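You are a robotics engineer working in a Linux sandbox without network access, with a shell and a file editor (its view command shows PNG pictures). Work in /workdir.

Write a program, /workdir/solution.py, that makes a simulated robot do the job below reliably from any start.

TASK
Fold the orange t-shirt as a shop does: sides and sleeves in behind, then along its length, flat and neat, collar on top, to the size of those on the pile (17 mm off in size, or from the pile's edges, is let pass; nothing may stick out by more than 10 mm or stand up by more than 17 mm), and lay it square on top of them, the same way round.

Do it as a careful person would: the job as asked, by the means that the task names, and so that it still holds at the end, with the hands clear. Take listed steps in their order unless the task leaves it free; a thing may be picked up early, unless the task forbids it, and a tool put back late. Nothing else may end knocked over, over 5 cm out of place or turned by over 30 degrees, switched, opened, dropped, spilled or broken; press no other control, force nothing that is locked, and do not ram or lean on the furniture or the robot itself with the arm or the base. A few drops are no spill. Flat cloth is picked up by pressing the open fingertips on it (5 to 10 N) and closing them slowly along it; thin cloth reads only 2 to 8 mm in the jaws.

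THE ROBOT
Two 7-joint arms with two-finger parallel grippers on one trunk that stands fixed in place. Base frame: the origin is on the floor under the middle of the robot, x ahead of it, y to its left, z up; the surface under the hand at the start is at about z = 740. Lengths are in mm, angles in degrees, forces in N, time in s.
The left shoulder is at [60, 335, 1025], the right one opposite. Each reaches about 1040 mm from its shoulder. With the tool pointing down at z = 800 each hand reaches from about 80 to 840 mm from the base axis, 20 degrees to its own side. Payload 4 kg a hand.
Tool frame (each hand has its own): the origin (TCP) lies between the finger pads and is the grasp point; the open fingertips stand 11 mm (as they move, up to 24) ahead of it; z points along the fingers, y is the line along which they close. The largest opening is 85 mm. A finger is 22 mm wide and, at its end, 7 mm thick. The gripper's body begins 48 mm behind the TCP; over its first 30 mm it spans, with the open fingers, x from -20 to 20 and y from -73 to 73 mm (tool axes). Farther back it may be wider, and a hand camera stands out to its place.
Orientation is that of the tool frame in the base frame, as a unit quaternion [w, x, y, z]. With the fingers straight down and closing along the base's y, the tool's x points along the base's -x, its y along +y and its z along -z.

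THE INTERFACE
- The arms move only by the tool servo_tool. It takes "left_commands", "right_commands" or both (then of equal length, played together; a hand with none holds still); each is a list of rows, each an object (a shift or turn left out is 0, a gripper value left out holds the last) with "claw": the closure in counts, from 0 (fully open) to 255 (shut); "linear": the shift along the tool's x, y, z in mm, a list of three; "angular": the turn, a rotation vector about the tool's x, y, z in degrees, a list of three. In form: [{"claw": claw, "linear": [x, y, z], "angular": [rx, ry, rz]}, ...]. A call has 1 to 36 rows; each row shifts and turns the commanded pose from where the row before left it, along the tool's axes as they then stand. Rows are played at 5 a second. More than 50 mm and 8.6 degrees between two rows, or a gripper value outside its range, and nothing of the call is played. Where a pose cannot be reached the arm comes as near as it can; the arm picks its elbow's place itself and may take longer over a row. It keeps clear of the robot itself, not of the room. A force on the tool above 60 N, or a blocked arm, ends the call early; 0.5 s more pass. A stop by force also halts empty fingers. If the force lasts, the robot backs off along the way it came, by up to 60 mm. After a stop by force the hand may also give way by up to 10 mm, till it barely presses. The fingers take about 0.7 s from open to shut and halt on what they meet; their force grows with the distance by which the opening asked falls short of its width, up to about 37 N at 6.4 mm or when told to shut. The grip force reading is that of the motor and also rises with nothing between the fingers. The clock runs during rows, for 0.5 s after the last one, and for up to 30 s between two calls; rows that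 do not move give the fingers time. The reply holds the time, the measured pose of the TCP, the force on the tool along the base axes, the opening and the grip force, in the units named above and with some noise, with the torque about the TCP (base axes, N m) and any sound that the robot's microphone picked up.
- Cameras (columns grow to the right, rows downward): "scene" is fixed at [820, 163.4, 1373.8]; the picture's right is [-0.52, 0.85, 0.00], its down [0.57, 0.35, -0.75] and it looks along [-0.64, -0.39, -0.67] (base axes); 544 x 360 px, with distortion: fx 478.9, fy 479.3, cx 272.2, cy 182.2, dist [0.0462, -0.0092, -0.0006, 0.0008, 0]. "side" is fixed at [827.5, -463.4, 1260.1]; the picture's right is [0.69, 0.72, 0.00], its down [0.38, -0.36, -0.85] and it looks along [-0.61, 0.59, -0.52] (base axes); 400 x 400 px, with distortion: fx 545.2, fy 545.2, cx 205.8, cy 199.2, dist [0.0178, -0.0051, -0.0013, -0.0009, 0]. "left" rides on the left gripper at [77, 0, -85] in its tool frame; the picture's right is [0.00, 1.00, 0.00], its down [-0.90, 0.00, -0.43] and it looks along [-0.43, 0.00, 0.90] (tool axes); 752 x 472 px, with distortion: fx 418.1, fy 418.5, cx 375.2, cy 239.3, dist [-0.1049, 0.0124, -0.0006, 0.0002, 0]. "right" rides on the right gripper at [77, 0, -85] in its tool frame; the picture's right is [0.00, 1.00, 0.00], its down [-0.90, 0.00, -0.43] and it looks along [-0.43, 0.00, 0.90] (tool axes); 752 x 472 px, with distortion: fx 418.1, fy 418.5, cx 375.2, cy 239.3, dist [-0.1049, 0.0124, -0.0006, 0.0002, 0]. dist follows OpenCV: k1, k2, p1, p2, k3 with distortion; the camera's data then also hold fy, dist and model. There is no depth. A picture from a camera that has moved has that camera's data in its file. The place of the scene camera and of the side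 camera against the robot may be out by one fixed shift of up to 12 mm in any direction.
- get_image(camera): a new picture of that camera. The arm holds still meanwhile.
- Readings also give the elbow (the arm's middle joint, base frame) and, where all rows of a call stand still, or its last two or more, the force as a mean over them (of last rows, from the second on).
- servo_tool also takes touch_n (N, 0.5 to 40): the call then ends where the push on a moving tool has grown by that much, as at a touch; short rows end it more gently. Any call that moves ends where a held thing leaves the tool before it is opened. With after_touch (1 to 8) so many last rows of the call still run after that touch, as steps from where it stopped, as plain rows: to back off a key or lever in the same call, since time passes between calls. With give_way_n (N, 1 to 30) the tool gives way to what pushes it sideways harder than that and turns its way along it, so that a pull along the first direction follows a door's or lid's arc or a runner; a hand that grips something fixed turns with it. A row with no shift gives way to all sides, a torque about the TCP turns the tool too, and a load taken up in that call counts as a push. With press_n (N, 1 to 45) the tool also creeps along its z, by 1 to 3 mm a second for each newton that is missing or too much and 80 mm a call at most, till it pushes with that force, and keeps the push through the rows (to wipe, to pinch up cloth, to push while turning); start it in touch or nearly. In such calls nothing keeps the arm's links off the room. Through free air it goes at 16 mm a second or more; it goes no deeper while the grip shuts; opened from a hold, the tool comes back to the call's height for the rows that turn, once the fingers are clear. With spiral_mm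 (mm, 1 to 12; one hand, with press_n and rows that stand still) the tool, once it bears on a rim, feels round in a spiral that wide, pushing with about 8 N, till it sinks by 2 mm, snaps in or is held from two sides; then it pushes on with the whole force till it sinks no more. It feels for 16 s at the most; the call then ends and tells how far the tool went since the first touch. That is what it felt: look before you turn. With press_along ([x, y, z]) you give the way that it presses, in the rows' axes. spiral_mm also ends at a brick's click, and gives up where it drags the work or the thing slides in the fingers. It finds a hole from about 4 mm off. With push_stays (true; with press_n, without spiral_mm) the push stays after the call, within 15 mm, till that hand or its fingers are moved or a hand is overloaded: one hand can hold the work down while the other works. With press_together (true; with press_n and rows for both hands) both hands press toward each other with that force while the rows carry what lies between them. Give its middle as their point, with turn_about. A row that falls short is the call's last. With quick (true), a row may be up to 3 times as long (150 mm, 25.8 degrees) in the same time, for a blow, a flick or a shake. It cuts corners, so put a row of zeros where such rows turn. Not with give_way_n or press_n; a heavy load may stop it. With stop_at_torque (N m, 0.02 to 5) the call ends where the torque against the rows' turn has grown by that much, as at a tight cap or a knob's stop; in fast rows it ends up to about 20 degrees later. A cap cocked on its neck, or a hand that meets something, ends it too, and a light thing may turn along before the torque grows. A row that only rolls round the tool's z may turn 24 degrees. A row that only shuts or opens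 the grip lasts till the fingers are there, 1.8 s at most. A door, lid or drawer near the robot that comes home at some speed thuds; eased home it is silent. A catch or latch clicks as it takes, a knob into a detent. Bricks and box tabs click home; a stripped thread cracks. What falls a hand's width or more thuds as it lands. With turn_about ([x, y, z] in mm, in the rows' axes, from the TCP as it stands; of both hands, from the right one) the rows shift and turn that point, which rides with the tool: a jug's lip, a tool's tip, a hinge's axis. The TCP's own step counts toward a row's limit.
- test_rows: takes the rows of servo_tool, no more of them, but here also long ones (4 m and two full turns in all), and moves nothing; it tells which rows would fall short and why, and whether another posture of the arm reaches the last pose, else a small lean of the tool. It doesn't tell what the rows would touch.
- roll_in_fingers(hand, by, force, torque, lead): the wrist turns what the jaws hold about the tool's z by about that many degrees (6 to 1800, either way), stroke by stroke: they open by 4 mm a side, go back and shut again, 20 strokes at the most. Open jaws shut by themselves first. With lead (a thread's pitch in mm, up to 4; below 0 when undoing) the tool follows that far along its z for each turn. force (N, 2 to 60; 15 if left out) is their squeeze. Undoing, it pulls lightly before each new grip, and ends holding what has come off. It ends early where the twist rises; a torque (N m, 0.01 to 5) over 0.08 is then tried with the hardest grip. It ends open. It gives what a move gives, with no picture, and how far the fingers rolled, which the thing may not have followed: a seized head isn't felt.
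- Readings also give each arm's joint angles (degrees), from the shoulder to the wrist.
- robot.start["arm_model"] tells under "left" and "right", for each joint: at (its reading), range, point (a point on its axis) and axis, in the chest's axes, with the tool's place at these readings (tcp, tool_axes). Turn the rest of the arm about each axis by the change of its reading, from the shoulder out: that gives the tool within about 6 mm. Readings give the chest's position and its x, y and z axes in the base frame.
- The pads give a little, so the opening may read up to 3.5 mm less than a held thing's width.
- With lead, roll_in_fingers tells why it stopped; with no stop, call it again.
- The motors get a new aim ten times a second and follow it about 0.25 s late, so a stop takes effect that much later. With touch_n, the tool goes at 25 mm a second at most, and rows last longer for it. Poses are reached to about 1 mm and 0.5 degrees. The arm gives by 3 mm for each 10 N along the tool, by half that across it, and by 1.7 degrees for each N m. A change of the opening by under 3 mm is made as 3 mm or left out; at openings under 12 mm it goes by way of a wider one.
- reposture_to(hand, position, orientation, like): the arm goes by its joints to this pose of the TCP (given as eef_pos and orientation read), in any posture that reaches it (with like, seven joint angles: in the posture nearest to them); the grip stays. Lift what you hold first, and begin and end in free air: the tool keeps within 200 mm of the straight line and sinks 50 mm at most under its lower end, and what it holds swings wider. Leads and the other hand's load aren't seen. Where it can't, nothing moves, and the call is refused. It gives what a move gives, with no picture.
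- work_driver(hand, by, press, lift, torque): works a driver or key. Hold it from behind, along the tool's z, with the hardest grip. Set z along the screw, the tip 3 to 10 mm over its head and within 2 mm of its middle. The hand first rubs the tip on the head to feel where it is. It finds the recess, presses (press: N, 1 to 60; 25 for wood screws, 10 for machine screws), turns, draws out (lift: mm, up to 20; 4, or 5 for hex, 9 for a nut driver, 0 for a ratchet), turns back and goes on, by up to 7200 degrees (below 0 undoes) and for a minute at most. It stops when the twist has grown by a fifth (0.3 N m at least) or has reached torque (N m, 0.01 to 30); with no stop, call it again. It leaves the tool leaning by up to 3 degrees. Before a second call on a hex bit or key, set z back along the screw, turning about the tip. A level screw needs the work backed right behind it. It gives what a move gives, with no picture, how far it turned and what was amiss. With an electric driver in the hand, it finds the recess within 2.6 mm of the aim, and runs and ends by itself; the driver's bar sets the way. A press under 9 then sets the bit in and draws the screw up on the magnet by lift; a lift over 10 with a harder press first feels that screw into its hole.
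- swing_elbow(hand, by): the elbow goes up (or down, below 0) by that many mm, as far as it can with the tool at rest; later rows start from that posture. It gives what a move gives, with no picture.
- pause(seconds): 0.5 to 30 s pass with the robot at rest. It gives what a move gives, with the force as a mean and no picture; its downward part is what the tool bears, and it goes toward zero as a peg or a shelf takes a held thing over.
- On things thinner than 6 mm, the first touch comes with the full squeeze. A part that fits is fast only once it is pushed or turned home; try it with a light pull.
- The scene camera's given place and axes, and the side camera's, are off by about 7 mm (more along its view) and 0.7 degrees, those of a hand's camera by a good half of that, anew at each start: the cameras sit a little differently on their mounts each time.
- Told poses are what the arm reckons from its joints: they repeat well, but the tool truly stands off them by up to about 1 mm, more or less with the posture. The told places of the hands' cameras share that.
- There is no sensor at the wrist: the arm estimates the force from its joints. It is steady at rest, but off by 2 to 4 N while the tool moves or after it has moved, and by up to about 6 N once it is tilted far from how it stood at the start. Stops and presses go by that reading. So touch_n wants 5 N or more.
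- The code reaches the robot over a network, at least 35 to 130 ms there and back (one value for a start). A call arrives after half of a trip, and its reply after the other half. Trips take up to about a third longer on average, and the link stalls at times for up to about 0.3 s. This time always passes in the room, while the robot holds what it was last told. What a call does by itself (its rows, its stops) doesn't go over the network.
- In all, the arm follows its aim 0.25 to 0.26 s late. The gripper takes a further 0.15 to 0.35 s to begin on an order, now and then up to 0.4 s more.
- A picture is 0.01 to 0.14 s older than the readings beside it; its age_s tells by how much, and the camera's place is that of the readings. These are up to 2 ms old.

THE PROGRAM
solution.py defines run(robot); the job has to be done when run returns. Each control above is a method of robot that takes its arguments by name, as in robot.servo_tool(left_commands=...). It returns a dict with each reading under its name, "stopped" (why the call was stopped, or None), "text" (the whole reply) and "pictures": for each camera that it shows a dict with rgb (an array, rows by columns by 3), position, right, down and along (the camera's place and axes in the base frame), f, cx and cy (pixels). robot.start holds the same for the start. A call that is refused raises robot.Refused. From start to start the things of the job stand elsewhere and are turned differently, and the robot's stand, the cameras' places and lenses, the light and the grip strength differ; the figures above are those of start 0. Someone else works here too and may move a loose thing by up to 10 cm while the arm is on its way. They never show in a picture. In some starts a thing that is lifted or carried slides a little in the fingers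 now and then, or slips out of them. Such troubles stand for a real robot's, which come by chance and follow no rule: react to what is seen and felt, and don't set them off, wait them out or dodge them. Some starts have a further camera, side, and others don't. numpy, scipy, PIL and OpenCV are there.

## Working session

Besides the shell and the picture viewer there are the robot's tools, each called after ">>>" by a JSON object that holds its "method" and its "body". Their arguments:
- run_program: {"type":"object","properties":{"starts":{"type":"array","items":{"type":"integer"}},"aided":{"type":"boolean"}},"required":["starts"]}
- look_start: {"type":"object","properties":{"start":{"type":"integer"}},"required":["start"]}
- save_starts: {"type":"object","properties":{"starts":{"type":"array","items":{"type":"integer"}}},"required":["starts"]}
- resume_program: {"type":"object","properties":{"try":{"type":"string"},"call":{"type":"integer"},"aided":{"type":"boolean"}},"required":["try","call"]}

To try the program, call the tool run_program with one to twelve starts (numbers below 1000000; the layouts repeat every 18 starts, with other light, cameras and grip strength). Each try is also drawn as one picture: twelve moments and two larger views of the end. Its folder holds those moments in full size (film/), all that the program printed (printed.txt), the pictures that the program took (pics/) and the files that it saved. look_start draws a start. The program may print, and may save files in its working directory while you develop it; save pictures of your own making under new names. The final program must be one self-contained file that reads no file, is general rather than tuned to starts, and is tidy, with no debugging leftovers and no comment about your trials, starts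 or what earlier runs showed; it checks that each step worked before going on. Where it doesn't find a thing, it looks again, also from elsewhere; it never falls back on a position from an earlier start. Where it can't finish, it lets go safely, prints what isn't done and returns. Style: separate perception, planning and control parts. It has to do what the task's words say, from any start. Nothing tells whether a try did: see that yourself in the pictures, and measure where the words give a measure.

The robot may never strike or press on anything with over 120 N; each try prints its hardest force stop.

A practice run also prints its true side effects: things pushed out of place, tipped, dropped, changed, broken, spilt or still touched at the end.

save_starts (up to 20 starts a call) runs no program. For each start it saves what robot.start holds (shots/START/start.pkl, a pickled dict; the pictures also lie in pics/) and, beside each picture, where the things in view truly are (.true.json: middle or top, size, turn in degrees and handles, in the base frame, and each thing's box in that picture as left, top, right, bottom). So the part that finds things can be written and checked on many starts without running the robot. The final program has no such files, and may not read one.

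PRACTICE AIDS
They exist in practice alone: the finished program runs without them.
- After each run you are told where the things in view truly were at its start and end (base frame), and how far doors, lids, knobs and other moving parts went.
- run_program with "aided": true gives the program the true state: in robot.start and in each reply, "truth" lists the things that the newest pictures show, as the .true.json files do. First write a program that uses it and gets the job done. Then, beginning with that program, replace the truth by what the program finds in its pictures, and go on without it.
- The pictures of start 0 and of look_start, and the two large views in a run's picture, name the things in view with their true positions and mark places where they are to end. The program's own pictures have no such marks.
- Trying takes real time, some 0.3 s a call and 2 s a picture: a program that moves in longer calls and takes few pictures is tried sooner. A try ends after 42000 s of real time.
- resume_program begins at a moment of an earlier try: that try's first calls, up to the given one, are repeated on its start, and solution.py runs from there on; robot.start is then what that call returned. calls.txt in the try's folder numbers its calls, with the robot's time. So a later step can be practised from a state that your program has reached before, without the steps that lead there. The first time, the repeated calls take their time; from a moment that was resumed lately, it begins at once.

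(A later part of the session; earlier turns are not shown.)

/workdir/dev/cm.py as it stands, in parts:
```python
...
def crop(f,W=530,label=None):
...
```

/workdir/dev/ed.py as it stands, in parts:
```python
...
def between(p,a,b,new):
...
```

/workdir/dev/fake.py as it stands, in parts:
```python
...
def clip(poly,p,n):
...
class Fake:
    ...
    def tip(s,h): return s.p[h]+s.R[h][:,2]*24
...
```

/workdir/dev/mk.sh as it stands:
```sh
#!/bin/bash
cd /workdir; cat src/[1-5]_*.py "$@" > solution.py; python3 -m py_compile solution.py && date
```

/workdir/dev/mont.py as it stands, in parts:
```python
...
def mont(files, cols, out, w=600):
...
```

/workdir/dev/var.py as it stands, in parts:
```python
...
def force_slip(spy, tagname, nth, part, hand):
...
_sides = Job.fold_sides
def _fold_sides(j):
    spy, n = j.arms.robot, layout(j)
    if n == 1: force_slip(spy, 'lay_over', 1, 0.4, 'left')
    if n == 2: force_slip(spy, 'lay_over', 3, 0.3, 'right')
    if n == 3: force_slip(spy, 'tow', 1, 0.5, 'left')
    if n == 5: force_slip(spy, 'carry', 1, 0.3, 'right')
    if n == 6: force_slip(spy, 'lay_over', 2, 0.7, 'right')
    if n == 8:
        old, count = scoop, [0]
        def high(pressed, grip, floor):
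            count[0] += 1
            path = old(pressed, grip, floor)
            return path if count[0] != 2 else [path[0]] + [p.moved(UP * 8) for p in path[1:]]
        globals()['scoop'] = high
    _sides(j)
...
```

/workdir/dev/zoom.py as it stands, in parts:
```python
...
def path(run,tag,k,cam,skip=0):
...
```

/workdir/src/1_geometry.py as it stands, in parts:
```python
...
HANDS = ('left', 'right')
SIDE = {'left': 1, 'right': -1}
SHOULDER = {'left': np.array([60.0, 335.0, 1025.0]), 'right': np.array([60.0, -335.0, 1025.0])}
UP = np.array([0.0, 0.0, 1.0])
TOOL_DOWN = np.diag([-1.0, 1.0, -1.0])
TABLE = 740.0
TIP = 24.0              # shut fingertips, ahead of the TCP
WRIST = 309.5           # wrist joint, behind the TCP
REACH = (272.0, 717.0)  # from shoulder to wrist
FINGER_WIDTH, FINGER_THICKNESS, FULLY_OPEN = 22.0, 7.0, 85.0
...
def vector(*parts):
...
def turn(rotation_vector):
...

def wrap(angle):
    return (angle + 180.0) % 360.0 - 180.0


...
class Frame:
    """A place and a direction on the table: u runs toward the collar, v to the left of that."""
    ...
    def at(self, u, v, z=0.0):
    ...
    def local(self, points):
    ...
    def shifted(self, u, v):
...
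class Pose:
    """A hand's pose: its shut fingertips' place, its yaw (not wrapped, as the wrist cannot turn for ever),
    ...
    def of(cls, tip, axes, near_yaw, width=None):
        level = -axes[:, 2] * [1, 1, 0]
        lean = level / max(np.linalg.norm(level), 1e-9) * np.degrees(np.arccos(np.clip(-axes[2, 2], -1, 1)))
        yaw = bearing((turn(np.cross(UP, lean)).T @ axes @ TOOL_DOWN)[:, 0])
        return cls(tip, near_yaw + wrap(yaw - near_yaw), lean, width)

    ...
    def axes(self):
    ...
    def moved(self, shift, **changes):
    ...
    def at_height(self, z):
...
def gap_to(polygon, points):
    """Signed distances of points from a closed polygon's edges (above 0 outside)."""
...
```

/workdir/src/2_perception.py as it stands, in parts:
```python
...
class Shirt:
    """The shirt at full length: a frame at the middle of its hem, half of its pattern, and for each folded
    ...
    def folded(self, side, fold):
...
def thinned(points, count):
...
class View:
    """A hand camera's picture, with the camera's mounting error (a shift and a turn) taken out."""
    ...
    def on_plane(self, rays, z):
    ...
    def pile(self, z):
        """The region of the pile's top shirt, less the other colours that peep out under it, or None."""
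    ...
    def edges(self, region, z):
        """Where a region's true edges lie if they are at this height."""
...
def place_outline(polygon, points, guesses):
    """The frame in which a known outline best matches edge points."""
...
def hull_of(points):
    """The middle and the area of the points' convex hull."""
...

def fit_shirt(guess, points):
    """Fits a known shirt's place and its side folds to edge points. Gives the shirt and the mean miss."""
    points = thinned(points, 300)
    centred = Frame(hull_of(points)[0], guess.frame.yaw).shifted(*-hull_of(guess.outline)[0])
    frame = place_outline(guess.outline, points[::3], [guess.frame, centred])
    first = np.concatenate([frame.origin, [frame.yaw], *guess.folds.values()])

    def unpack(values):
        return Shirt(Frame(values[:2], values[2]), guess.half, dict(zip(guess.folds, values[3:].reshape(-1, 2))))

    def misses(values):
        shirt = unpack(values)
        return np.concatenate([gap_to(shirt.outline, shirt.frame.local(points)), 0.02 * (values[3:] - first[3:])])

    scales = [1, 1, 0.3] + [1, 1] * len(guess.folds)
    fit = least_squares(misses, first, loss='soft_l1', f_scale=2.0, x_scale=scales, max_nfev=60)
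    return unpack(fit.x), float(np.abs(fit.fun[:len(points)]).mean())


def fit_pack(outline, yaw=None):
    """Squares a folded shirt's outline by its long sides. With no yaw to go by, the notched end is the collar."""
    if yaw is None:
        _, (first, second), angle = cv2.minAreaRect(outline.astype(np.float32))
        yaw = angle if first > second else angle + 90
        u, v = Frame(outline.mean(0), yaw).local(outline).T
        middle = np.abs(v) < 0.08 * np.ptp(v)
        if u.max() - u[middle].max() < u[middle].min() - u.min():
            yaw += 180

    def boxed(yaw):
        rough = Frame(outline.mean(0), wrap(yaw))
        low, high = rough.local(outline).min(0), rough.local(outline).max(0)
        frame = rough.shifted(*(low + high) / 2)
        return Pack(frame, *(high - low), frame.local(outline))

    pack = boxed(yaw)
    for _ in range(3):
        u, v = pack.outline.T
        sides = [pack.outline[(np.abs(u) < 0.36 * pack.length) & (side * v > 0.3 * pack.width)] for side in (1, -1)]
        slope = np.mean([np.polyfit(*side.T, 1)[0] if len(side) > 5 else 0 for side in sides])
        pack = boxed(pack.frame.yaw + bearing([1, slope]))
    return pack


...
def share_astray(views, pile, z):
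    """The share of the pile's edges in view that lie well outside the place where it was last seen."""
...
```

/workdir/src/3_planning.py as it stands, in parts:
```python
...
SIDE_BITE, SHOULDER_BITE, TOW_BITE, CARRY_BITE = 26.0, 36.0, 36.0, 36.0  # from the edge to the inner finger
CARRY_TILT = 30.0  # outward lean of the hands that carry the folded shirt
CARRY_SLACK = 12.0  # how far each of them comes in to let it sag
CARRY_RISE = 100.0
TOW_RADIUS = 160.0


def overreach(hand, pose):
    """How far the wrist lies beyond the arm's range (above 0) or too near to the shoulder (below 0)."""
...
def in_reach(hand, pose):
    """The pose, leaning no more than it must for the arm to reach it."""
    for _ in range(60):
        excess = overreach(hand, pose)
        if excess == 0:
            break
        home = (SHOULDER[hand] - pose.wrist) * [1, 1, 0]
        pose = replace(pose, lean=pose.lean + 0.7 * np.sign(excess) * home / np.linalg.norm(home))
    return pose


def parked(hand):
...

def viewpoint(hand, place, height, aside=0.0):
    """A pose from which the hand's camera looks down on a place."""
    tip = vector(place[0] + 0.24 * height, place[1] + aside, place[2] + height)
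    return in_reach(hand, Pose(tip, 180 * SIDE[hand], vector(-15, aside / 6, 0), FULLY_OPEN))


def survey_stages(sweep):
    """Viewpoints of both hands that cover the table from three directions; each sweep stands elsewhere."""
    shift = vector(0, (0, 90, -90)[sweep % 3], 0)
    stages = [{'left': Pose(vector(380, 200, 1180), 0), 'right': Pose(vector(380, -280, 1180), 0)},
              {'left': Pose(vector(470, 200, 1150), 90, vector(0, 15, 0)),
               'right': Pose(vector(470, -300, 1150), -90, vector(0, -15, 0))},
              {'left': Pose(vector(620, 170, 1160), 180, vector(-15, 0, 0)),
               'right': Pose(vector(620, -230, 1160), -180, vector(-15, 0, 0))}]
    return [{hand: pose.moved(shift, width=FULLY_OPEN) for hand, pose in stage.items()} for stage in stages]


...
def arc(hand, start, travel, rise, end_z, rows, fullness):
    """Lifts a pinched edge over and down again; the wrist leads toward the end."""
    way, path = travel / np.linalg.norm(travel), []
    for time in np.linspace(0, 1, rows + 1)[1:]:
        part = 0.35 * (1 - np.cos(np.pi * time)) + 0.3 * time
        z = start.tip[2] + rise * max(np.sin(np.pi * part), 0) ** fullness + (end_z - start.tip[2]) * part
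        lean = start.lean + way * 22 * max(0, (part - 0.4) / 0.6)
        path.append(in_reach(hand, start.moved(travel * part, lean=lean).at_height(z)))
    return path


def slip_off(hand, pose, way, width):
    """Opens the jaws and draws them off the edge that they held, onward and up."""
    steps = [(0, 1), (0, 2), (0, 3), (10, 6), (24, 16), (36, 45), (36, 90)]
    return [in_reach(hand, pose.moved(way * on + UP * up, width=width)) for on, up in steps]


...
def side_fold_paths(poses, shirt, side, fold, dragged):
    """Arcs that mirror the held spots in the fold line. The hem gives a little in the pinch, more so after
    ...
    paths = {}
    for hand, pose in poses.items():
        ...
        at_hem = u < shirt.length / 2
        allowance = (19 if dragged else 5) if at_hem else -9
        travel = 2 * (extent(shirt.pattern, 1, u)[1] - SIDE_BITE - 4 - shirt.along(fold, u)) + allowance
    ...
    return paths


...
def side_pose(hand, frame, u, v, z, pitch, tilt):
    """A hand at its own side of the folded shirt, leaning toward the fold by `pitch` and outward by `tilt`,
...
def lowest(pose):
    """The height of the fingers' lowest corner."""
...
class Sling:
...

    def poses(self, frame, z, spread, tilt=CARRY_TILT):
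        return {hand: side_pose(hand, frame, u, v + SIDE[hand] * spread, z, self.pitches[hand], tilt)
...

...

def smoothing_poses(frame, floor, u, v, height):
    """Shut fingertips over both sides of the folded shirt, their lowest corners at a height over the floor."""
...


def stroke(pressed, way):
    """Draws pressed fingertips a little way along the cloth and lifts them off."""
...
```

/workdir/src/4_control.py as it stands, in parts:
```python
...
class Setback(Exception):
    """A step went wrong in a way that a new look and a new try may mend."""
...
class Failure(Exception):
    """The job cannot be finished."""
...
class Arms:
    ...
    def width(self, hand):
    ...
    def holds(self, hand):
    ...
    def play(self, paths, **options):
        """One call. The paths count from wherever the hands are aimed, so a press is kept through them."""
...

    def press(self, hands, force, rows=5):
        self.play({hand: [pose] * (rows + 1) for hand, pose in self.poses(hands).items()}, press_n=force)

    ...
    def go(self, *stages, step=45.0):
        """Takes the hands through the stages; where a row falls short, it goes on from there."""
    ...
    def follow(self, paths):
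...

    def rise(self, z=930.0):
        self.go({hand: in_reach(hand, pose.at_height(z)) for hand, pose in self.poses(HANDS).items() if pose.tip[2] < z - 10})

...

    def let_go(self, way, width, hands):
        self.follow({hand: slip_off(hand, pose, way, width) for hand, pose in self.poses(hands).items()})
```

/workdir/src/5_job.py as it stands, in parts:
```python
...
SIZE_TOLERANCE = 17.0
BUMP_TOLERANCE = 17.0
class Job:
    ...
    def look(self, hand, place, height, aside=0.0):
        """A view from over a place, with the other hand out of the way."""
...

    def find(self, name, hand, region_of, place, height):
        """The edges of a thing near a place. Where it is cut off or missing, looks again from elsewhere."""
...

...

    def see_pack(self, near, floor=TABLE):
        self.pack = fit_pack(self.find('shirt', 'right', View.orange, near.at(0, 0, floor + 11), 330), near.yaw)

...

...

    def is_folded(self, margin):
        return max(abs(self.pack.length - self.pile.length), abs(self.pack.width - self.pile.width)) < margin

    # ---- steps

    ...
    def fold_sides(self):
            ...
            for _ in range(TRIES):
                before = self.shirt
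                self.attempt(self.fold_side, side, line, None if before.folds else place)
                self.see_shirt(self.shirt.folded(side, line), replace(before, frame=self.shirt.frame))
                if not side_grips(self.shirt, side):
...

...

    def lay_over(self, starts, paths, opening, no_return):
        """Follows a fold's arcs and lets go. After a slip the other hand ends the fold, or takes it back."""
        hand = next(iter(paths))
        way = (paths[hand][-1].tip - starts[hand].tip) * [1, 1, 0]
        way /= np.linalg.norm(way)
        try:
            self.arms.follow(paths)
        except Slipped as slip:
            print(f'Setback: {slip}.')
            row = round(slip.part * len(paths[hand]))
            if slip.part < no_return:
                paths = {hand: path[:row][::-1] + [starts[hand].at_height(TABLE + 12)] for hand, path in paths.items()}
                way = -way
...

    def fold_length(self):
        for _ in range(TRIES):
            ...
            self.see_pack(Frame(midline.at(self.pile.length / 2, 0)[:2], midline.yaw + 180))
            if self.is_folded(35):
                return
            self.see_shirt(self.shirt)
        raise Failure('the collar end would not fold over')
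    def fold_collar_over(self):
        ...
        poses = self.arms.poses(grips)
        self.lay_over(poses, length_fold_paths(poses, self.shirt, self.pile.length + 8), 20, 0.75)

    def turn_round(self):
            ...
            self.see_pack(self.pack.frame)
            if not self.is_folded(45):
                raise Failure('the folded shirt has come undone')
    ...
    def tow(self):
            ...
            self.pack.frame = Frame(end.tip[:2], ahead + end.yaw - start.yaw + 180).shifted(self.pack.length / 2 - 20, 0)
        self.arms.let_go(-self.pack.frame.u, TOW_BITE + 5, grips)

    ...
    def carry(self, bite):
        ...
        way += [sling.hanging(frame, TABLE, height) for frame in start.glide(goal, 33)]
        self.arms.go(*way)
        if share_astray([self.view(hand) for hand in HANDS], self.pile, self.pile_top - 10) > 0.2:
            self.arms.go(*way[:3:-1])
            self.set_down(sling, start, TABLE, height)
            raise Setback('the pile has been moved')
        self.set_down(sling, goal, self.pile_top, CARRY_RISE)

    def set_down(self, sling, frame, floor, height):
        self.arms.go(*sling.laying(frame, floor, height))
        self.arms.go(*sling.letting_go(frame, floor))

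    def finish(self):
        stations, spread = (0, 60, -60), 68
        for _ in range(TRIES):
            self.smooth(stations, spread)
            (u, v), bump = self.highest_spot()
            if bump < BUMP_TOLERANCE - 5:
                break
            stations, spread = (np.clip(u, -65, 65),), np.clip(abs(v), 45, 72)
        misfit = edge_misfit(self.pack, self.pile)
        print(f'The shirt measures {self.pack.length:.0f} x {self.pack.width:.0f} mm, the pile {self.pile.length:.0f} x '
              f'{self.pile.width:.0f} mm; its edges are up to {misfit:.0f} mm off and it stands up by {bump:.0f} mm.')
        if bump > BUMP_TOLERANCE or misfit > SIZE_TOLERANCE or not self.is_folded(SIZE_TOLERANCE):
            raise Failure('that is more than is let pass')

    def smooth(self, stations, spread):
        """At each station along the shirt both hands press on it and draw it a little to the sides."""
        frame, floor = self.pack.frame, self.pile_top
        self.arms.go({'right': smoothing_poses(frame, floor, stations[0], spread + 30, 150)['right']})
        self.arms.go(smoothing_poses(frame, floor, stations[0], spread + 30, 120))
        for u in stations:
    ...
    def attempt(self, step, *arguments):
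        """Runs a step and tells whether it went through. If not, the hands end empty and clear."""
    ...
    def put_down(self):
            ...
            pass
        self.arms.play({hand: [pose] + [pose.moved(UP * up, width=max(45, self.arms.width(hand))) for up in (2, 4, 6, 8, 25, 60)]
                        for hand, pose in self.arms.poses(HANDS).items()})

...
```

View /workdir/view/a.png

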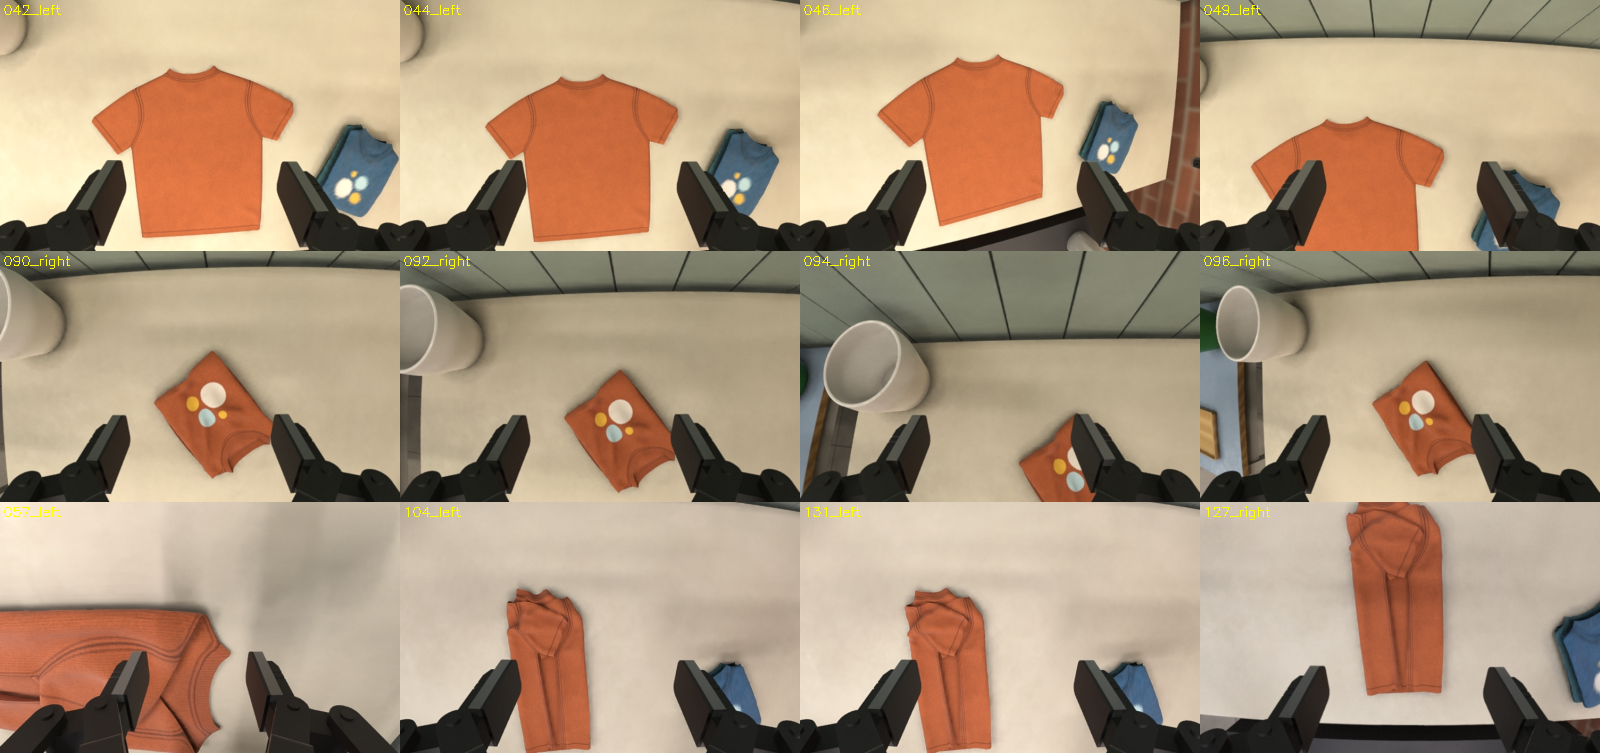

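```bash
cd /workdir; python3 dev/packs.py 012 24,26,23,21 1.0; python3 - <<'E'
import cv2,numpy as np
a=cv2.imread('/workdir/view/a.png'); t=[[a[280*r:280*r+280,240*c:240*c+240] for r in range(a.shape[0]//280)] for c in range(4)]
z=np.zeros((280,240,3),np.uint8)
cv2.imwrite('/workdir/view/a.png',np.vstack([np.hstack(t[0][:4]+[t[3][0],z]),np.hstack(t[1][:5]+[t[2][2]])]))
E
grep -v "TRUTH\|TEXT" runs/012_start26/log.txt | awk '/pinch_stack|carry|set_down/{p=3} p>0{print; p--}' | cut -c1-120 | tail -36
```

```text
[77] pinch_stack t=161.7 real=1592 rows=17 stop=None
      left [463.3 106.8 749.5] yaw 183 lean [-1.2 17.3] F [-0.4, 2.2, 6.2] w 8.7 g 40.3 [-2, 44, -28, 112, 8, 21, -28]
      right [468.6  -0.1 752.3] yaw -177 lean [  0.7 -16.8] F [1.4, -1.9, -0.9] w 4.8 g 31.7 [15, 47, -23, 100, 4, 28, -
[78] carry t=162.9 real=1631 rows=3 stop=None
      left [463.   99.4 783. ] yaw 183 lean [-0.8 16.9] F [0.7, 0.7, 0.3] w 8.7 g 39.6 [-1, 40, -29, 110, 6, 27, -29]
      right [467.6   7.4 784.7] yaw -177 lean [  1.  -17.1] F [1.3, -0.9, -1.5] w 4.8 g 31.3 [14, 44, -24, 98, 2, 32, -3
[81] set_down t=164.7 real=1694 rows=5 stop=None
      left [463.1 110.6 752. ] yaw 183 lean [-1.8 30.1] F [0.8, -0.4, 3.3] w 8.7 g 39.8 [-20, 52, -41, 116, 5, 15, -14]
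      right [469.6  -4.4 751.3] yaw -177 lean [  1.8 -29.9] F [1.3, 1.0, 1.3] w 4.8 g 31.7 [-3, 53, -37, 105, 0, 19, -15
[82] set_down t=167.6 real=1762 rows=11 stop=None
      left [459.6 169.2 829.5] yaw 183 lean [-1.8 30. ] F [2.0, -0.4, -0.4] w 40.3 g 0.0 [-34, 43, -49, 115, 2, 30, -10]
      right [472.1 -62.3 830.4] yaw -177 lean [  1.8 -29.7] F [0.5, 0.1, -1.9] w 39.5 g 0.1 [-14, 43, -42, 106, -2, 31, 
[93] carry t=185.9 real=1797 rows=8 stop=None
      left [ 480.   400.4 1050.5] yaw 180 lean [-0.   0.1] F [1.3, 1.4, 1.3] w 85.1 g 0.1 [-16, 16, -9, 82, 2, 82, 7]
      right [470.1 -26.3 967.8] yaw -178 lean [ 0.2 -4.9] F [0.0, -0.1, -1.5] w 53.5 g 0.1 [23, 29, -17, 80, 4, 69, -38]
[97] pinch_stack t=190.5 real=1831 rows=2 stop=None
      left [465.5 132.1 760.6] yaw 182 lean [-0.3  5.2] F [0.2, 0.4, 1.5] w 54.3 g 0.1 [14, 39, -12, 107, 6, 32, -30]
      right [469.6 -25.4 760.5] yaw -178 lean [-0. -5.] F [-0.4, -0.7, -0.3] w 53.5 g 0.0 [26, 44, -13, 96, 8, 38, -39]
[98] pinch_stack t=193.1 real=1918 rows=10 press stop=None
      left [466.2 129.7 741.5] yaw 182 lean [-0.3  5.4] F [-0.3, 2.9, 5.1] w 54.3 g 0.9 [15, 42, -11, 108, 6, 29, -30]
      right [469.8 -22.2 741.9] yaw -178 lean [-0.1 -5.6] F [-1.1, 0.4, 8.6] w 54.3 g 2.1 [26, 46, -13, 96, 8, 35, -39]
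[99] pinch_stack t=197.8 real=2113 rows=17 stop=None
      left [467.3 103.6 747.2] yaw 182 lean [-0.5 17.4] F [0.8, 1.5, 3.2] w 6.7 g 26.3 [1, 44, -24, 110, 1, 22, -20]
      right [469.9   2.7 747.4] yaw -178 lean [  0.3 -17.3] F [0.6, -3.4, 5.7] w 5.9 g 25.9 [15, 47, -23, 100, 4, 26, -3
[100] carry t=199.0 real=2169 rows=3 stop=None
      left [466.5  96.7 783.7] yaw 182 lean [-1. 17.] F [1.5, 0.0, 0.2] w 6.7 g 24.4 [2, 39, -25, 109, 0, 27, -22]
      right [467.9  10.  780.9] yaw -178 lean [  0.6 -17. ] F [1.1, -0.1, -2.6] w 5.9 g 26.1 [16, 44, -23, 98, 2, 31, -3
[103] carry t=204.4 real=2336 rows=22 stop=None
      left [ 422.7 -320.2  875.9] yaw 180 lean [ 0.6 30.1] F [0.6, 1.3, 0.0] w 6.7 g 24.9 [43, 52, -21, 65, -3, 41, -51]
      right [ 419.7 -396.9  878.7] yaw -180 lean [ -0.1 -29.5] F [0.7, 1.9, -1.1] w 5.9 g 26.1 [-64, 38, -47, 105, 0, 58
[106] set_down t=207.0 real=2434 rows=9 stop=None
      left [ 421.3 -305.4  792.8] yaw 180 lean [-0.2 30.3] F [0.6, -0.9, 4.4] w 6.7 g 25.5 [42, 56, -21, 73, -3, 29, -48
      right [ 419.9 -411.3  790.5] yaw -180 lean [ -0.2 -30.3] F [0.9, 2.3, 4.5] w 5.9 g 26.0 [-62, 49, -42, 107, 5, 48,
[107] set_down t=210.0 real=2539 rows=11 stop=None
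      left [ 421.5 -244.4  865.4] yaw 180 lean [ 0.4 29.5] F [-1.2, 1.1, -2.1] w 40.0 g 0.1 [35, 46, -25, 80, -3, 34, -4
      right [ 418.5 -471.7  866.5] yaw -180 lean [ -0.2 -29.8] F [-1.0, -0.8, -1.6] w 40.0 g 0.1 [-68, 43, -44, 97, 3, 6
```

View /workdir/view/a.png

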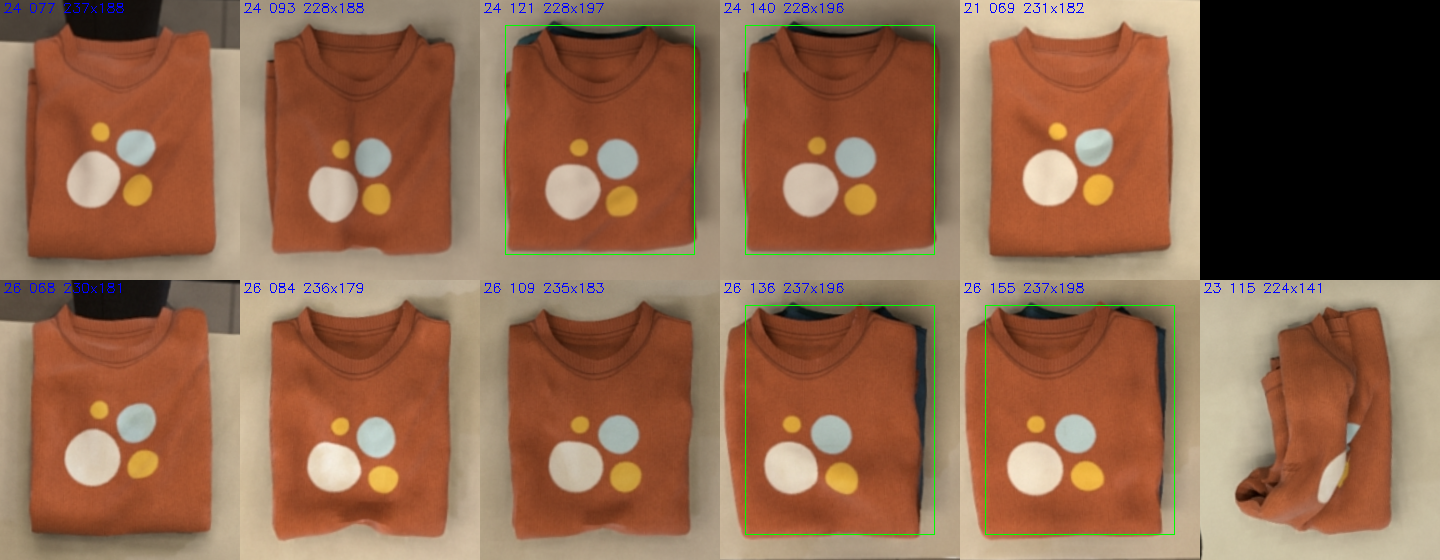

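```bash
cd /workdir; ls runs/012_start20/pics | grep png | tr '\n' ' ' | cut -c200-700; grep -v "TRUTH\|TEXT" runs/012_start20/log.txt | grep -A14 "FORCED" | cut -c1-110; python3 - <<'E'
import sys,glob; sys.path.insert(0,'dev'); from mont import mont; from cm import crop
fs=[f for f in sorted(glob.glob('runs/012_start20/pics/*.png')) if 59<=int(f.split('/')[-1][:3])<=82]
mont([i for i in (crop(f,500) for f in fs) if i is not None],3,'view/a.png',500)
E
```

```text
.png 038_left.png 040_left.png 043_right.png 044_left.png 054_left.png 057_left.png 058_right.png 067_scene.png 068_side.png 074_right.png 075_scene.png 076_side.png 078_left.png 081_left.png 082_right.png 100_right.png 101_scene.png 102_side.png 104_left.png 106_left.png 109_left.png 110_right.png 127_right.png 128_scene.png 129_side.png 131_left.png 133_left.png 
FORCED SLIP lay_over right 0.0
[53] pic scene
[54] pic side
[55] lay_over t=90.1 real=837 rows=7 stop=None
      left [677.   77.7 752.4] yaw 270 lean [3.3 5.9] F [-1.1, -0.1, 1.0] w 3.5 g 42.7 [20, 65, 4, 47, -11, 69
      right [681.3 -66.4 792. ] yaw -270 lean [ 3.3 -6.2] F [-2.7, 2.1, 0.1] w 0.0 g 34.9 [22, 64, 7, 42, -14,
[56] let_go t=92.2 real=869 rows=7 stop=None
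      left [713.   78.8 842.9] yaw 270 lean [1.9 6.3] F [-0.1, 0.5, 0.6] w 19.6 g 0.1 [19, 66, 4, 28, -11, 86,
      right [716.8 -65.1 881.3] yaw -270 lean [-0.6 -7.3] F [-1.2, 2.4, -0.7] w 20.0 g 0.1 [20, 63, 8, 28, -14
[57] rise t=93.2 real=871 rows=2 stop=None
      left [712.9  78.6 930. ] yaw 270 lean [-2.   7.7] F [2.2, 0.8, 0.1] w 19.6 g 0.1 [19, 59, 4, 28, -11, 89
      right [717.2 -64.6 930.7] yaw -270 lean [-3.5 -8.3] F [-1.4, 1.0, 1.3] w 20.0 g 0.1 [20, 58, 8, 29, -13,
[58] look t=96.2 real=876 rows=12 stop=None
      left [ 478.1  399.7 1048.9] yaw 180 lean [-0.1  0.3] F [0.6, -0.9, -0.8] w 84.7 g 0.1 [-18, 16, -11, 83,
      right [ 469.    -2.6 1081.3] yaw -180 lean [-14.9  -0. ] F [-1.1, 1.4, 0.5] w 85.1 g 0.0 [41, 20, -6, 72
```

View /workdir/view/a.png

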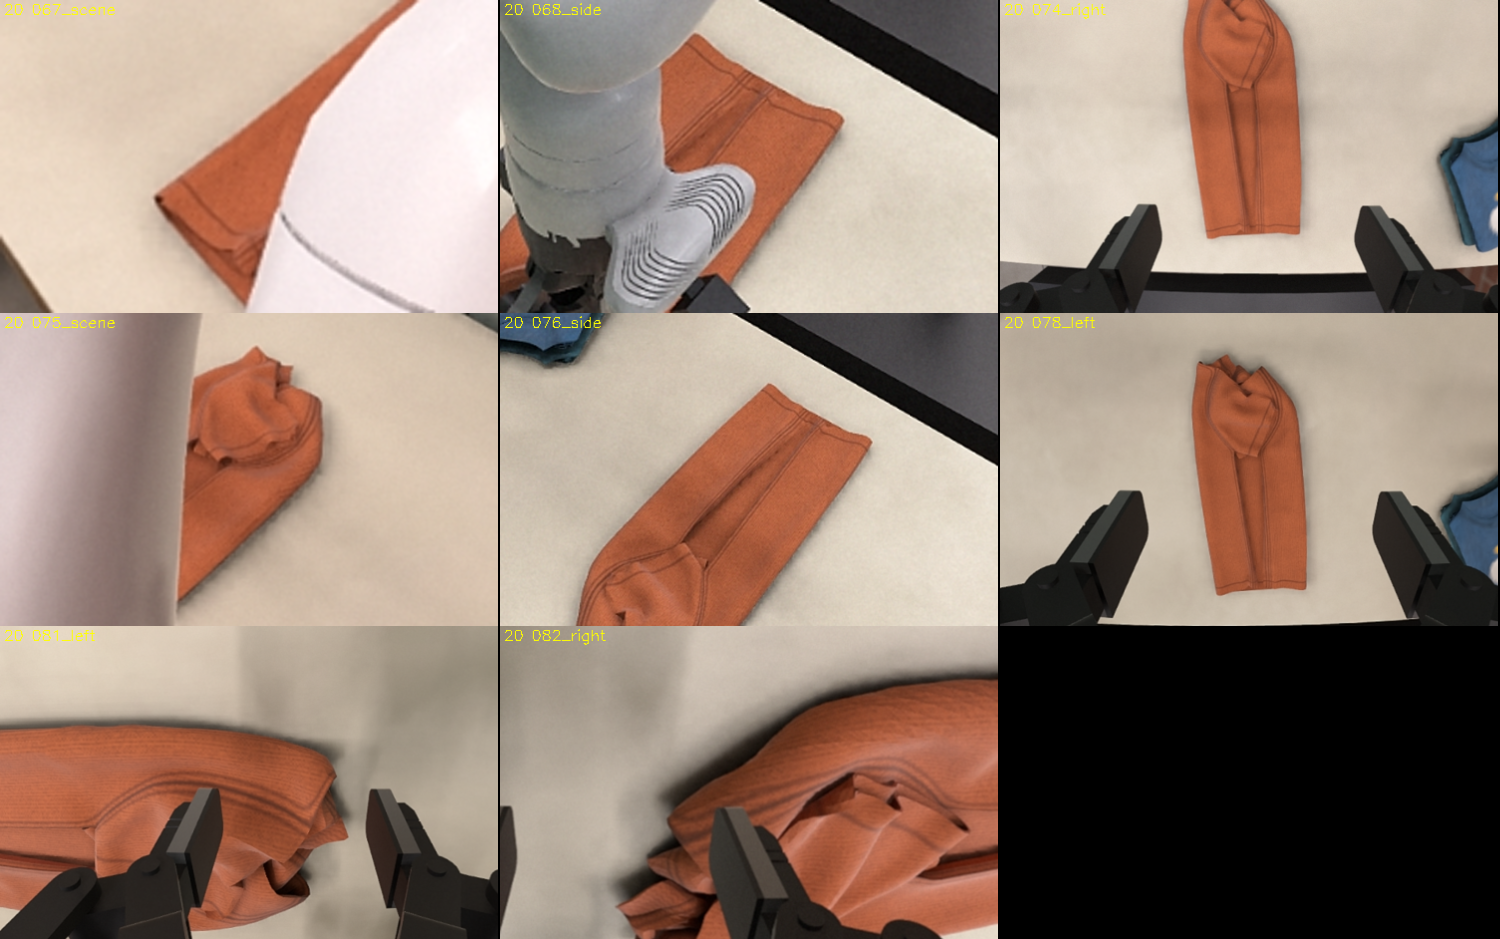

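```bash
cd /workdir; python3 - <<'E'
import sys; sys.path.insert(0,'dev'); from ed import *
# viewpoints
between('src/3_planning.py',"def viewpoint","def survey_stages",'''def viewpoint(hand, place, height, aside=0.0):
    """A pose from which the hand's camera looks at a place, from as nearly above it as the arm reaches."""
    above = Pose(place + vector(0.24 * height, aside, height), 180 * SIDE[hand], vector(-15, aside / 6, 0))
    for angle in range(40):
        swing = turn(np.cross(UP, level(SHOULDER[hand] - place)) * angle)
        pose = Pose.of(place + swing @ (above.tip - place), swing @ above.axes, above.yaw, FULLY_OPEN)
        if overreach(hand, pose) <= 0:
            break
    return in_reach(hand, pose)


''')
sub('src/1_geometry.py',"def wrap(angle):","""def level(way):
    \"\"\"The unit vector along the level part of a way.\"\"\"
    return vector(way[0], way[1], 0) / max(np.hypot(way[0], way[1]), 1e-9)


def wrap(angle):""")
sub('src/1_geometry.py',"""        level = -axes[:, 2] * [1, 1, 0]
        lean = level / max(np.linalg.norm(level), 1e-9) * np""","""        lean = level(-axes[:, 2]) * np""")
sub('src/3_planning.py',"""        home = (SHOULDER[hand] - pose.wrist) * [1, 1, 0]
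        pose = replace(pose, lean=pose.lean + 0.7 * np.sign(excess) * home / np.linalg.norm(home))""","""        pose = replace(pose, lean=pose.lean + 0.7 * np.sign(excess) * level(SHOULDER[hand] - pose.wrist))""")
sub('src/3_planning.py',"way, path = travel / np.linalg.norm(travel), []","way, path = level(travel), []")
# fit
between('src/2_perception.py',"def fit_shirt","def fit_pack",'''def fit_shirt(guess, points, new_side):
    """Fits a known shirt's place and its side folds to edge points; only the fold on the new side may lie far
    from the guess. Gives the shirt and the mean miss."""
    points = thinned(points, 300)
    centred = Frame(hull_of(points)[0], guess.frame.yaw).shifted(*-hull_of(guess.outline)[0])
    frame = place_outline(guess.outline, points[::3], [guess.frame, centred])
    first = np.concatenate([frame.origin, [frame.yaw], *guess.folds.values()])
    leeway = np.concatenate([[np.inf] * 3, *([np.inf if side == new_side else 7] * 2 for side in guess.folds)])

    def unpack(values):
        return Shirt(Frame(values[:2], values[2]), guess.half, dict(zip(guess.folds, values[3:].reshape(-1, 2))))

    def misses(values):
        shirt = unpack(values)
        return np.concatenate([gap_to(shirt.outline, shirt.frame.local(points)), 0.02 * (values[3:] - first[3:])])

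    fit = least_squares(misses, first, bounds=(first - leeway, first + leeway), loss='soft_l1', f_scale=2.0,
                        x_scale=[1, 1, 0.3] + [1, 1] * len(guess.folds), max_nfev=60)
    return unpack(fit.x), float(np.abs(fit.fun[:len(points)]).mean())


''')
between('src/5_job.py',"    def find(self","    def see_pack",'''    def find(self, name, hand, region_of, place, height, in_view=0.9):
        """The edges of a thing near a place. Where too little of it is in view, looks again from elsewhere."""
        for higher, aside in ((0, 0), (30, 0), (30, 120), (30, -120)):
            view = self.look(hand, place, height + higher, aside)
            region = region_of(view, place[2])
            if region is not None:
                if region[1].mean() > in_view:
                    return view.edges(region, place[2])
                place = vector(*view.on_plane(region[0], place[2]).mean(0), place[2])
        raise Failure(f'the {name} is not to be seen')

    def see_shirt(self, guesses, new_side=None):
        """Looks at the shirt and takes the guess about its folds that fits best."""
        middle = guesses[0].frame.at(guesses[0].length / 2, 0, TABLE + 5)
        points = self.find('shirt', 'left', View.orange, middle, 415, in_view=0.7)
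        fits = [fit_shirt(guess, points, new_side) for guess in guesses]
        self.shirt, miss = min(fits, key=lambda fit: fit[1] + 0.3 * len(fit[0].folds))
        if miss > 6:
            raise Failure('the shirt lies rumpled')

''')
sub('src/5_job.py',"self.see_shirt(self.shirt.folded(side, line), replace(before, frame=self.shirt.frame))","self.see_shirt([self.shirt.folded(side, line), self.shirt], side)")
sub('src/5_job.py',"""                before = self.shirt
                self.attempt(self.fold_side, side, line, None if before.folds else place)""","""                self.attempt(self.fold_side, side, line, None if self.shirt.folds else place)""")
sub('src/5_job.py',"self.see_shirt(self.shirt)","self.see_shirt([self.shirt])")
between('src/5_job.py',"    def is_folded","    # ---- steps",'''    def is_folded(self):
        """Whether the shirt has roughly the pile's size; a narrower one leaves no room for two hands."""
        return abs(self.pack.length - self.pile.length) < 40 and -20 < self.pack.width - self.pile.width < 40

''')
s=open('src/5_job.py').read().replace("is_folded(35)","is_folded()").replace("is_folded(45)","is_folded()"); open('src/5_job.py','w').write(s)
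sub('src/5_job.py',"""        if bump > BUMP_TOLERANCE or misfit > SIZE_TOLERANCE or not self.is_folded(SIZE_TOLERANCE):""","""        missize = max(abs(self.pack.length - self.pile.length), abs(self.pack.width - self.pile.width))
        if bump > BUMP_TOLERANCE or max(misfit, missize) > SIZE_TOLERANCE:""")
sub('src/5_job.py',"self.pile.length + 8)","self.pile.length + 5)")
sub('src/3_planning.py',"(19 if dragged else 5)","(19 if dragged else 8)")
# slips in a fold
between('src/5_job.py',"    def lay_over","    def fold_length",'''    def lay_over(self, starts, paths, opening, no_return):
        """Follows a fold's arcs and lets go. After a slip the other hand takes the fold back, or ends it."""
        try:
            self.arms.follow(paths)
        except Slipped as slip:
            print(f'Setback: {slip}.')
            holding = {hand: self.arms.holds(hand) for hand in paths}
            paths = rest_of_fold(starts, paths, holding, slip.part, slip.part < no_return)
            self.arms.follow(paths)
        self.arms.let_go({hand: level(path[-1].tip - path[0].tip) for hand, path in paths.items()}, opening)

''')
sub('src/3_planning.py',"def slip_off","""def rest_of_fold(starts, paths, holding, part, take_back):
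    \"\"\"What is left of a fold's arcs after a slip at this part of them; an empty hand goes along higher up.
    Going back, the hands keep to the dropped corner's side while they are high, so that it is drawn out flat.\"\"\"
    aside = level(sum(starts[hand].tip * (-1 if holds else 1) for hand, holds in holding.items())) * (sum(holding.values()) == 1)
    rest = {}
    for hand, path in paths.items():
        row = int(np.clip(round(part * len(path)), 1, len(path) - 1))
        if take_back:
            path = [path[row], *path[:row][::-1], starts[hand].at_height(TABLE + 12)]
            path[1:] = [pose.moved(aside * min(0.7 * (pose.tip[2] - TABLE - 12), 90)) for pose in path[1:]]
        else:
            path = path[row - 1:]
        rest[hand] = [in_reach(hand, pose if holding[hand] else pose.moved(UP * 40)) for pose in path]
    return rest


def slip_off""")
between('src/4_control.py',"    def let_go","\n\n" if False else "self.poses(hands).items()})",'''    def let_go(self, ways, width):
        self.follow({hand: slip_off(hand, self.pose(hand), way, width) for hand, way in XX''')
sub('src/4_control.py',"XXself.poses(hands).items()})","ways.items()})")
sub('src/5_job.py',"self.arms.let_go(-self.pack.frame.u, TOW_BITE + 5, grips)","self.arms.let_go({'left': -self.pack.frame.u}, TOW_BITE + 5)")
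# release
between('src/3_planning.py',"    def poses(self, frame","def smoothing_poses",'''    def pose(self, hand, frame, z, spread, tilt=CARRY_TILT):
        u, v = self.spots[hand]
        return side_pose(hand, frame, u, v + SIDE[hand] * spread, z, self.pitches[hand], tilt)

    def hanging(self, frame, floor, height, tilt=CARRY_TILT):
        """The hands at a height over the floor; the higher they are, the more they let the shirt sag."""
        slack = CARRY_SLACK * np.clip((height - 10) / 45, 0, 1)
        return {hand: self.pose(hand, frame, floor + height, -slack, tilt) for hand in HANDS}

    def laying(self, frame, floor, height):
        """Lowers the shirt from a height and draws it taut."""
        stages = [self.hanging(frame, floor, step) for step in np.linspace(height, 20, int(height / 12) + 1)[1:]]
        return stages + [{hand: self.pose(hand, frame, floor + 12, TAUT[hand]) for hand in HANDS}]

    def draping(self, hand, frame):
        """With one hand left, lets the hanging edge down on the table and draws the rest over from there."""
        steps = [(-126, 220), (-126, 165), (-86, 130), (-46, 90), (-16, 50), (0, 25), (TAUT[hand], 12)]
        return [self.pose(hand, frame, TABLE + height, spread) for spread, height in steps]

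    def letting_go(self, hand, frame, floor):
        """Opens the jaws without pushing the cloth in, and sweeps the pinched edge out flat."""
        steps = [(TAUT[hand], 12, 14)] * 3 + [(10, 13, 18), (18, 14, 23), (28, 15, 23), (38, 15, 23), (50, 16, 23), (62, 30, 40), (62, 70, 40)]
        path = [replace(self.pose(hand, frame, floor + height, spread), width=width) for spread, height, width in steps]
        return [pose.moved(UP * max(0, floor + 1 - lowest(pose))) for pose in path]


''')
sub('src/3_planning.py',"CARRY_RISE = 100.0\n","CARRY_RISE = 100.0\nTAUT = {'left': 2.0, 'right': 6.0}  # how far they go out to lay it down; the left one keeps it in place\n")
between('src/5_job.py',"        self.arms.go(*way)\n","    def finish",'''        try:
            self.arms.go(*way)
        except Slipped:
            self.drape(sling, start)
            raise
        if share_astray([self.view(hand) for hand in HANDS], self.pile, self.pile_top - 10) > 0.2:
            self.arms.go(*way[:3:-1])
            self.set_down(sling, start, TABLE, height)
            raise Setback('the pile has been moved')
        self.set_down(sling, goal, self.pile_top, CARRY_RISE)

    def set_down(self, sling, frame, floor, height):
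        """The hands let go in turn. The other one keeps the shirt from sliding: by its grip, or by pressing on it."""
        self.arms.go(*sling.laying(frame, floor, height))
        self.arms.follow({'right': sling.letting_go('right', frame, floor)})
        self.arms.follow({'right': [smoothing_poses(frame, floor, 0, 60, step)['right'] for step in (60, 45, 30, 18)]})
        self.arms.press(['right'], 7, push_stays=True)
        self.arms.follow({'left': sling.letting_go('left', frame, floor)})
        self.arms.play({'right': stroke(self.arms.pose('right'), np.zeros(3))})

    def drape(self, sling, frame):
        """After a slip, the hand that still holds the shirt lays it back on the table."""
        for hand, other in (HANDS, HANDS[::-1]):
            if self.arms.holds(hand):
                self.arms.rise(TABLE + 220)
                self.arms.go({hand: sling.draping(hand, frame)[0], other: parked(other)})
                self.arms.follow({hand: sling.draping(hand, frame) + sling.letting_go(hand, frame, TABLE)})
                return

''')
sub('src/4_control.py',"""    def press(self, hands, force, rows=5):
        self.play({hand: [pose] * (rows + 1) for hand, pose in self.poses(hands).items()}, press_n=force)""","""    def press(self, hands, force, rows=5, **options):
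        self.play({hand: [pose] * (rows + 1) for hand, pose in self.poses(hands).items()}, press_n=force, **options)""")
between('dev/var.py',"    if n == 1:","    _sides(j)",'''    if n == 1: force_slip(spy, 'lay_over', 3, 0.16, 'left')
    if n == 2: force_slip(spy, 'lay_over', 3, 0.3, 'right')
    if n == 3: force_slip(spy, 'carry', 1, 0.9, 'left')
    if n == 5: force_slip(spy, 'carry', 1, 0.3, 'right')
    if n == 6: force_slip(spy, 'lay_over', 2, 0.4, 'right')
''')
E
dev/mk.sh dev/tail.py dev/var.py; for s in 0 1 2 3 5 6 13; do python3 dev/fake.py $s 2>&1 | grep -v "^FOLDS\|^MAP\|^STOP\|^PACK" | cut -c1-170| tail -14; done
```

```text
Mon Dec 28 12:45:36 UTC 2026
== start 0
The shirt measures 251 x 196 mm, the pile 221 x 182 mm; its edges are up to 18 mm off and it stands up by 50 mm.
Stopped: that is more than is let pass. Not done: making it flat and square.
i1.00 i1.00 i1.00 i1.00 i1.00 l0.00 l0.00 a0.00
FAKE end: on pile frame [-127.9 -100. ] [121.8  96. ] t=234 calls=158
== start 1
FORCED SLIP lay_over left 0.0
Setback: the cloth slipped out of a hand.
FAKE: out of reach left 73 5 754 [ 600.1    7.9 1222.5]
Stopped: the shirt lies rumpled. Not done: folding the shirt along its length; turning it the way of the pile; laying it on the pile; making it flat and square.
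i1.00 i1.00 i1.00
FAKE end: on pile frame [-353.4  259.5] [ 65.7 581.4] t=114 calls=73
== start 2
FORCED SLIP lay_over right 0.0
Setback: the cloth slipped out of a hand.
FAKE: out of reach left 77 5 754 [ 599.6    7.2 1222.5]
Stopped: the shirt lies rumpled. Not done: folding the shirt along its length; turning it the way of the pile; laying it on the pile; making it flat and square.
i1.00 i1.00 i1.00
FAKE end: on pile frame [158.8 164.8] [546.1 486.1] t=122 calls=77
== start 3
FORCED SLIP carry left 0.0
Setback: the cloth slipped out of a hand.
The shirt measures 250 x 197 mm, the pile 221 x 182 mm; its edges are up to 19 mm off and it stands up by 52 mm.
Stopped: that is more than is let pass. Not done: making it flat and square.
i1.00 i1.00 i1.00 i1.00 i1.00 l0.00 l0.00 i1.00 l0.00 l0.00 a0.00
FAKE end: on pile frame [-128.8  -99.8] [120.9  96.3] t=306 calls=199
== start 5
FORCED SLIP carry right 0.0
Setback: the cloth slipped out of a hand.
The shirt measures 251 x 197 mm, the pile 222 x 182 mm; its edges are up to 18 mm off and it stands up by 52 mm.
Stopped: that is more than is let pass. Not done: making it flat and square.
i1.00 i1.00 i1.00 i1.00 i1.00 l0.00 l0.00 i1.00 l0.00 l0.00 a0.00
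FAKE end: on pile frame [-128.1  -99.8] [121.8  96.9] t=264 calls=186
== start 6
FORCED SLIP lay_over right 0.0
Setback: the cloth slipped out of a hand.
FAKE: out of reach left 51 5 754 [ 600.6    8.5 1222.5]
Stopped: a side would not fold in. Not done: folding the sides in; folding the shirt along its length; turning it the way of the pile; laying it on the pile; making it fl
i1.00 i1.00
FAKE end: on pile frame [-145.3  399.4] [300.7 703.8] t=75 calls=51
== start 13
The shirt measures 252 x 196 mm, the pile 222 x 182 mm; its edges are up to 19 mm off and it stands up by 55 mm.
Stopped: that is more than is let pass. Not done: making it flat and square.
i1.00 i1.00 i1.00 i1.00 i1.00 l0.00 l0.00 a0.00
FAKE end: on pile frame [-128.2  -99.7] [122.1  96.2] t=234 calls=158
```

```bash
cd /workdir; python3 - <<'E'
import solution as S, numpy as np
for hand,pl,h in (('left',(510,0,745),415),('left',(510,0,745),445),('left',(540,-60,745),445),('right',(634,61,751),330),('right',(360,60,751),330),('right',(440,-524,770),310),('right',(357,-230,800),230)):
  for a in (0,120,-120):
    p=S.viewpoint(hand,np.array(pl,float),h,a); print(hand,pl,h,a,p.tip,'%.0f'%p.yaw,p.lean,round(np.linalg.norm(p.wrist-S.SHOULDER[hand])))
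E
```

```text
left (510, 0, 745) 415 0 [ 597.9    8.7 1162.5] 180 [-16.6   1.2   0. ] 712
left (510, 0, 745) 415 120 [ 609.6  120.  1160. ] 180 [-15.  20.   0.] 646
left (510, 0, 745) 415 -120 [ 519.3  -52.8 1185.1] 183 [-26.4 -11.8   0. ] 712
left (510, 0, 745) 445 0 [ 591.7   18.7 1194.9] 180 [-18.2   2.3   0. ] 715
left (510, 0, 745) 445 120 [ 616.8  120.  1190. ] 180 [-15.  20.   0.] 672
left (510, 0, 745) 445 -120 [ 506.9  -38.2 1216.6] 184 [-28.  -10.8   0. ] 710
left (540, -60, 745) 445 0 [ 598.4  -20.1 1197.1] 181 [-21.2   4.9   0. ] 717
left (540, -60, 745) 445 120 [ 646.8   60.  1190. ] 180 [-15.  20.   0.] 705
left (540, -60, 745) 445 -120 [ 515.5  -72.  1217.3] 185 [-30.5  -7.9   0. ] 716
right (634, 61, 751) 330 0 [ 679.7   37.9 1086.5] -181 [-20.8  -3.9   0. ] 717
right (634, 61, 751) 330 120 [ 603.5  105.3 1106.9] -185 [-32.3   8.9   0. ] 709
right (634, 61, 751) 330 -120 [ 713.2  -59.  1081. ] -180 [-15. -20.   0.] 692
right (360, 60, 751) 330 0 [ 439.2   60.  1081. ] -180 [-15.  -0.   0.] 620
right (360, 60, 751) 330 120 [ 410.6  142.3 1097.8] -182 [-19.5  14.    0. ] 714
right (360, 60, 751) 330 -120 [ 439.2  -60.  1081. ] -180 [-15. -20.   0.] 491
right (440, -524, 770) 310 0 [ 514.4 -524.  1080. ] -180 [-15.  -0.   0.] 560
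right (440, -524, 770) 310 120 [ 514.4 -404.  1080. ] -180 [-15.  20.   0.] 516
right (440, -524, 770) 310 -120 [ 514.4 -644.  1080. ] -180 [-15. -20.   0.] 665
right (357, -230, 800) 230 0 [ 412.2 -230.  1030. ] -180 [-15.  -0.   0.] 434
right (357, -230, 800) 230 120 [ 412.2 -110.  1030. ] -180 [-15.  20.   0.] 529
right (357, -230, 800) 230 -120 [ 412.2 -350.  1030. ] -180 [-15. -20.   0.] 427
```

```bash
cd /workdir; python3 - <<'E'
import sys; sys.path.insert(0,'dev'); from ed import *
sub('src/5_job.py',"""        self.arms.play({hand: [pose] + [pose.moved(UP * up, width=max(45, self.arms.width(hand))) for up in (2, 4, 6, 8, 25, 60)]
                        for hand, pose in self.arms.poses(HANDS).items()})""","""        self.arms.play({hand: [pose] + [pose.moved(UP * up * (pose.tip[2] < CLEAR), width=45) for up in (2, 4, 6, 8, 25, 60)]
                        for hand, pose in self.arms.poses(HANDS).items()})""")
sub('src/4_control.py',"def rise(self, z=930.0):","def rise(self, z=CLEAR):")
sub('src/1_geometry.py',"TABLE = 740.0\n","TABLE = 740.0\nCLEAR = TABLE + 190     # a height at which the hands pass over everything that they handle\n")
E
dev/mk.sh dev/tail.py dev/var.py; for s in 1 ; do python3 dev/fake.py $s 2>&1 | grep -v "^FOLDS\|^MAP\|^STOP\|^PACK" | cut -c1-170| tail -14; done
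```

```text
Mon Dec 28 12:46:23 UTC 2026
== start 1
FORCED SLIP lay_over left 0.0
Setback: the cloth slipped out of a hand.
Stopped: the shirt lies rumpled. Not done: folding the shirt along its length; turning it the way of the pile; laying it on the pile; making it flat and square.
i1.00 i1.00 i1.00
FAKE end: on pile frame [-353.3  259.3] [ 65.7 581.4] t=114 calls=73
```

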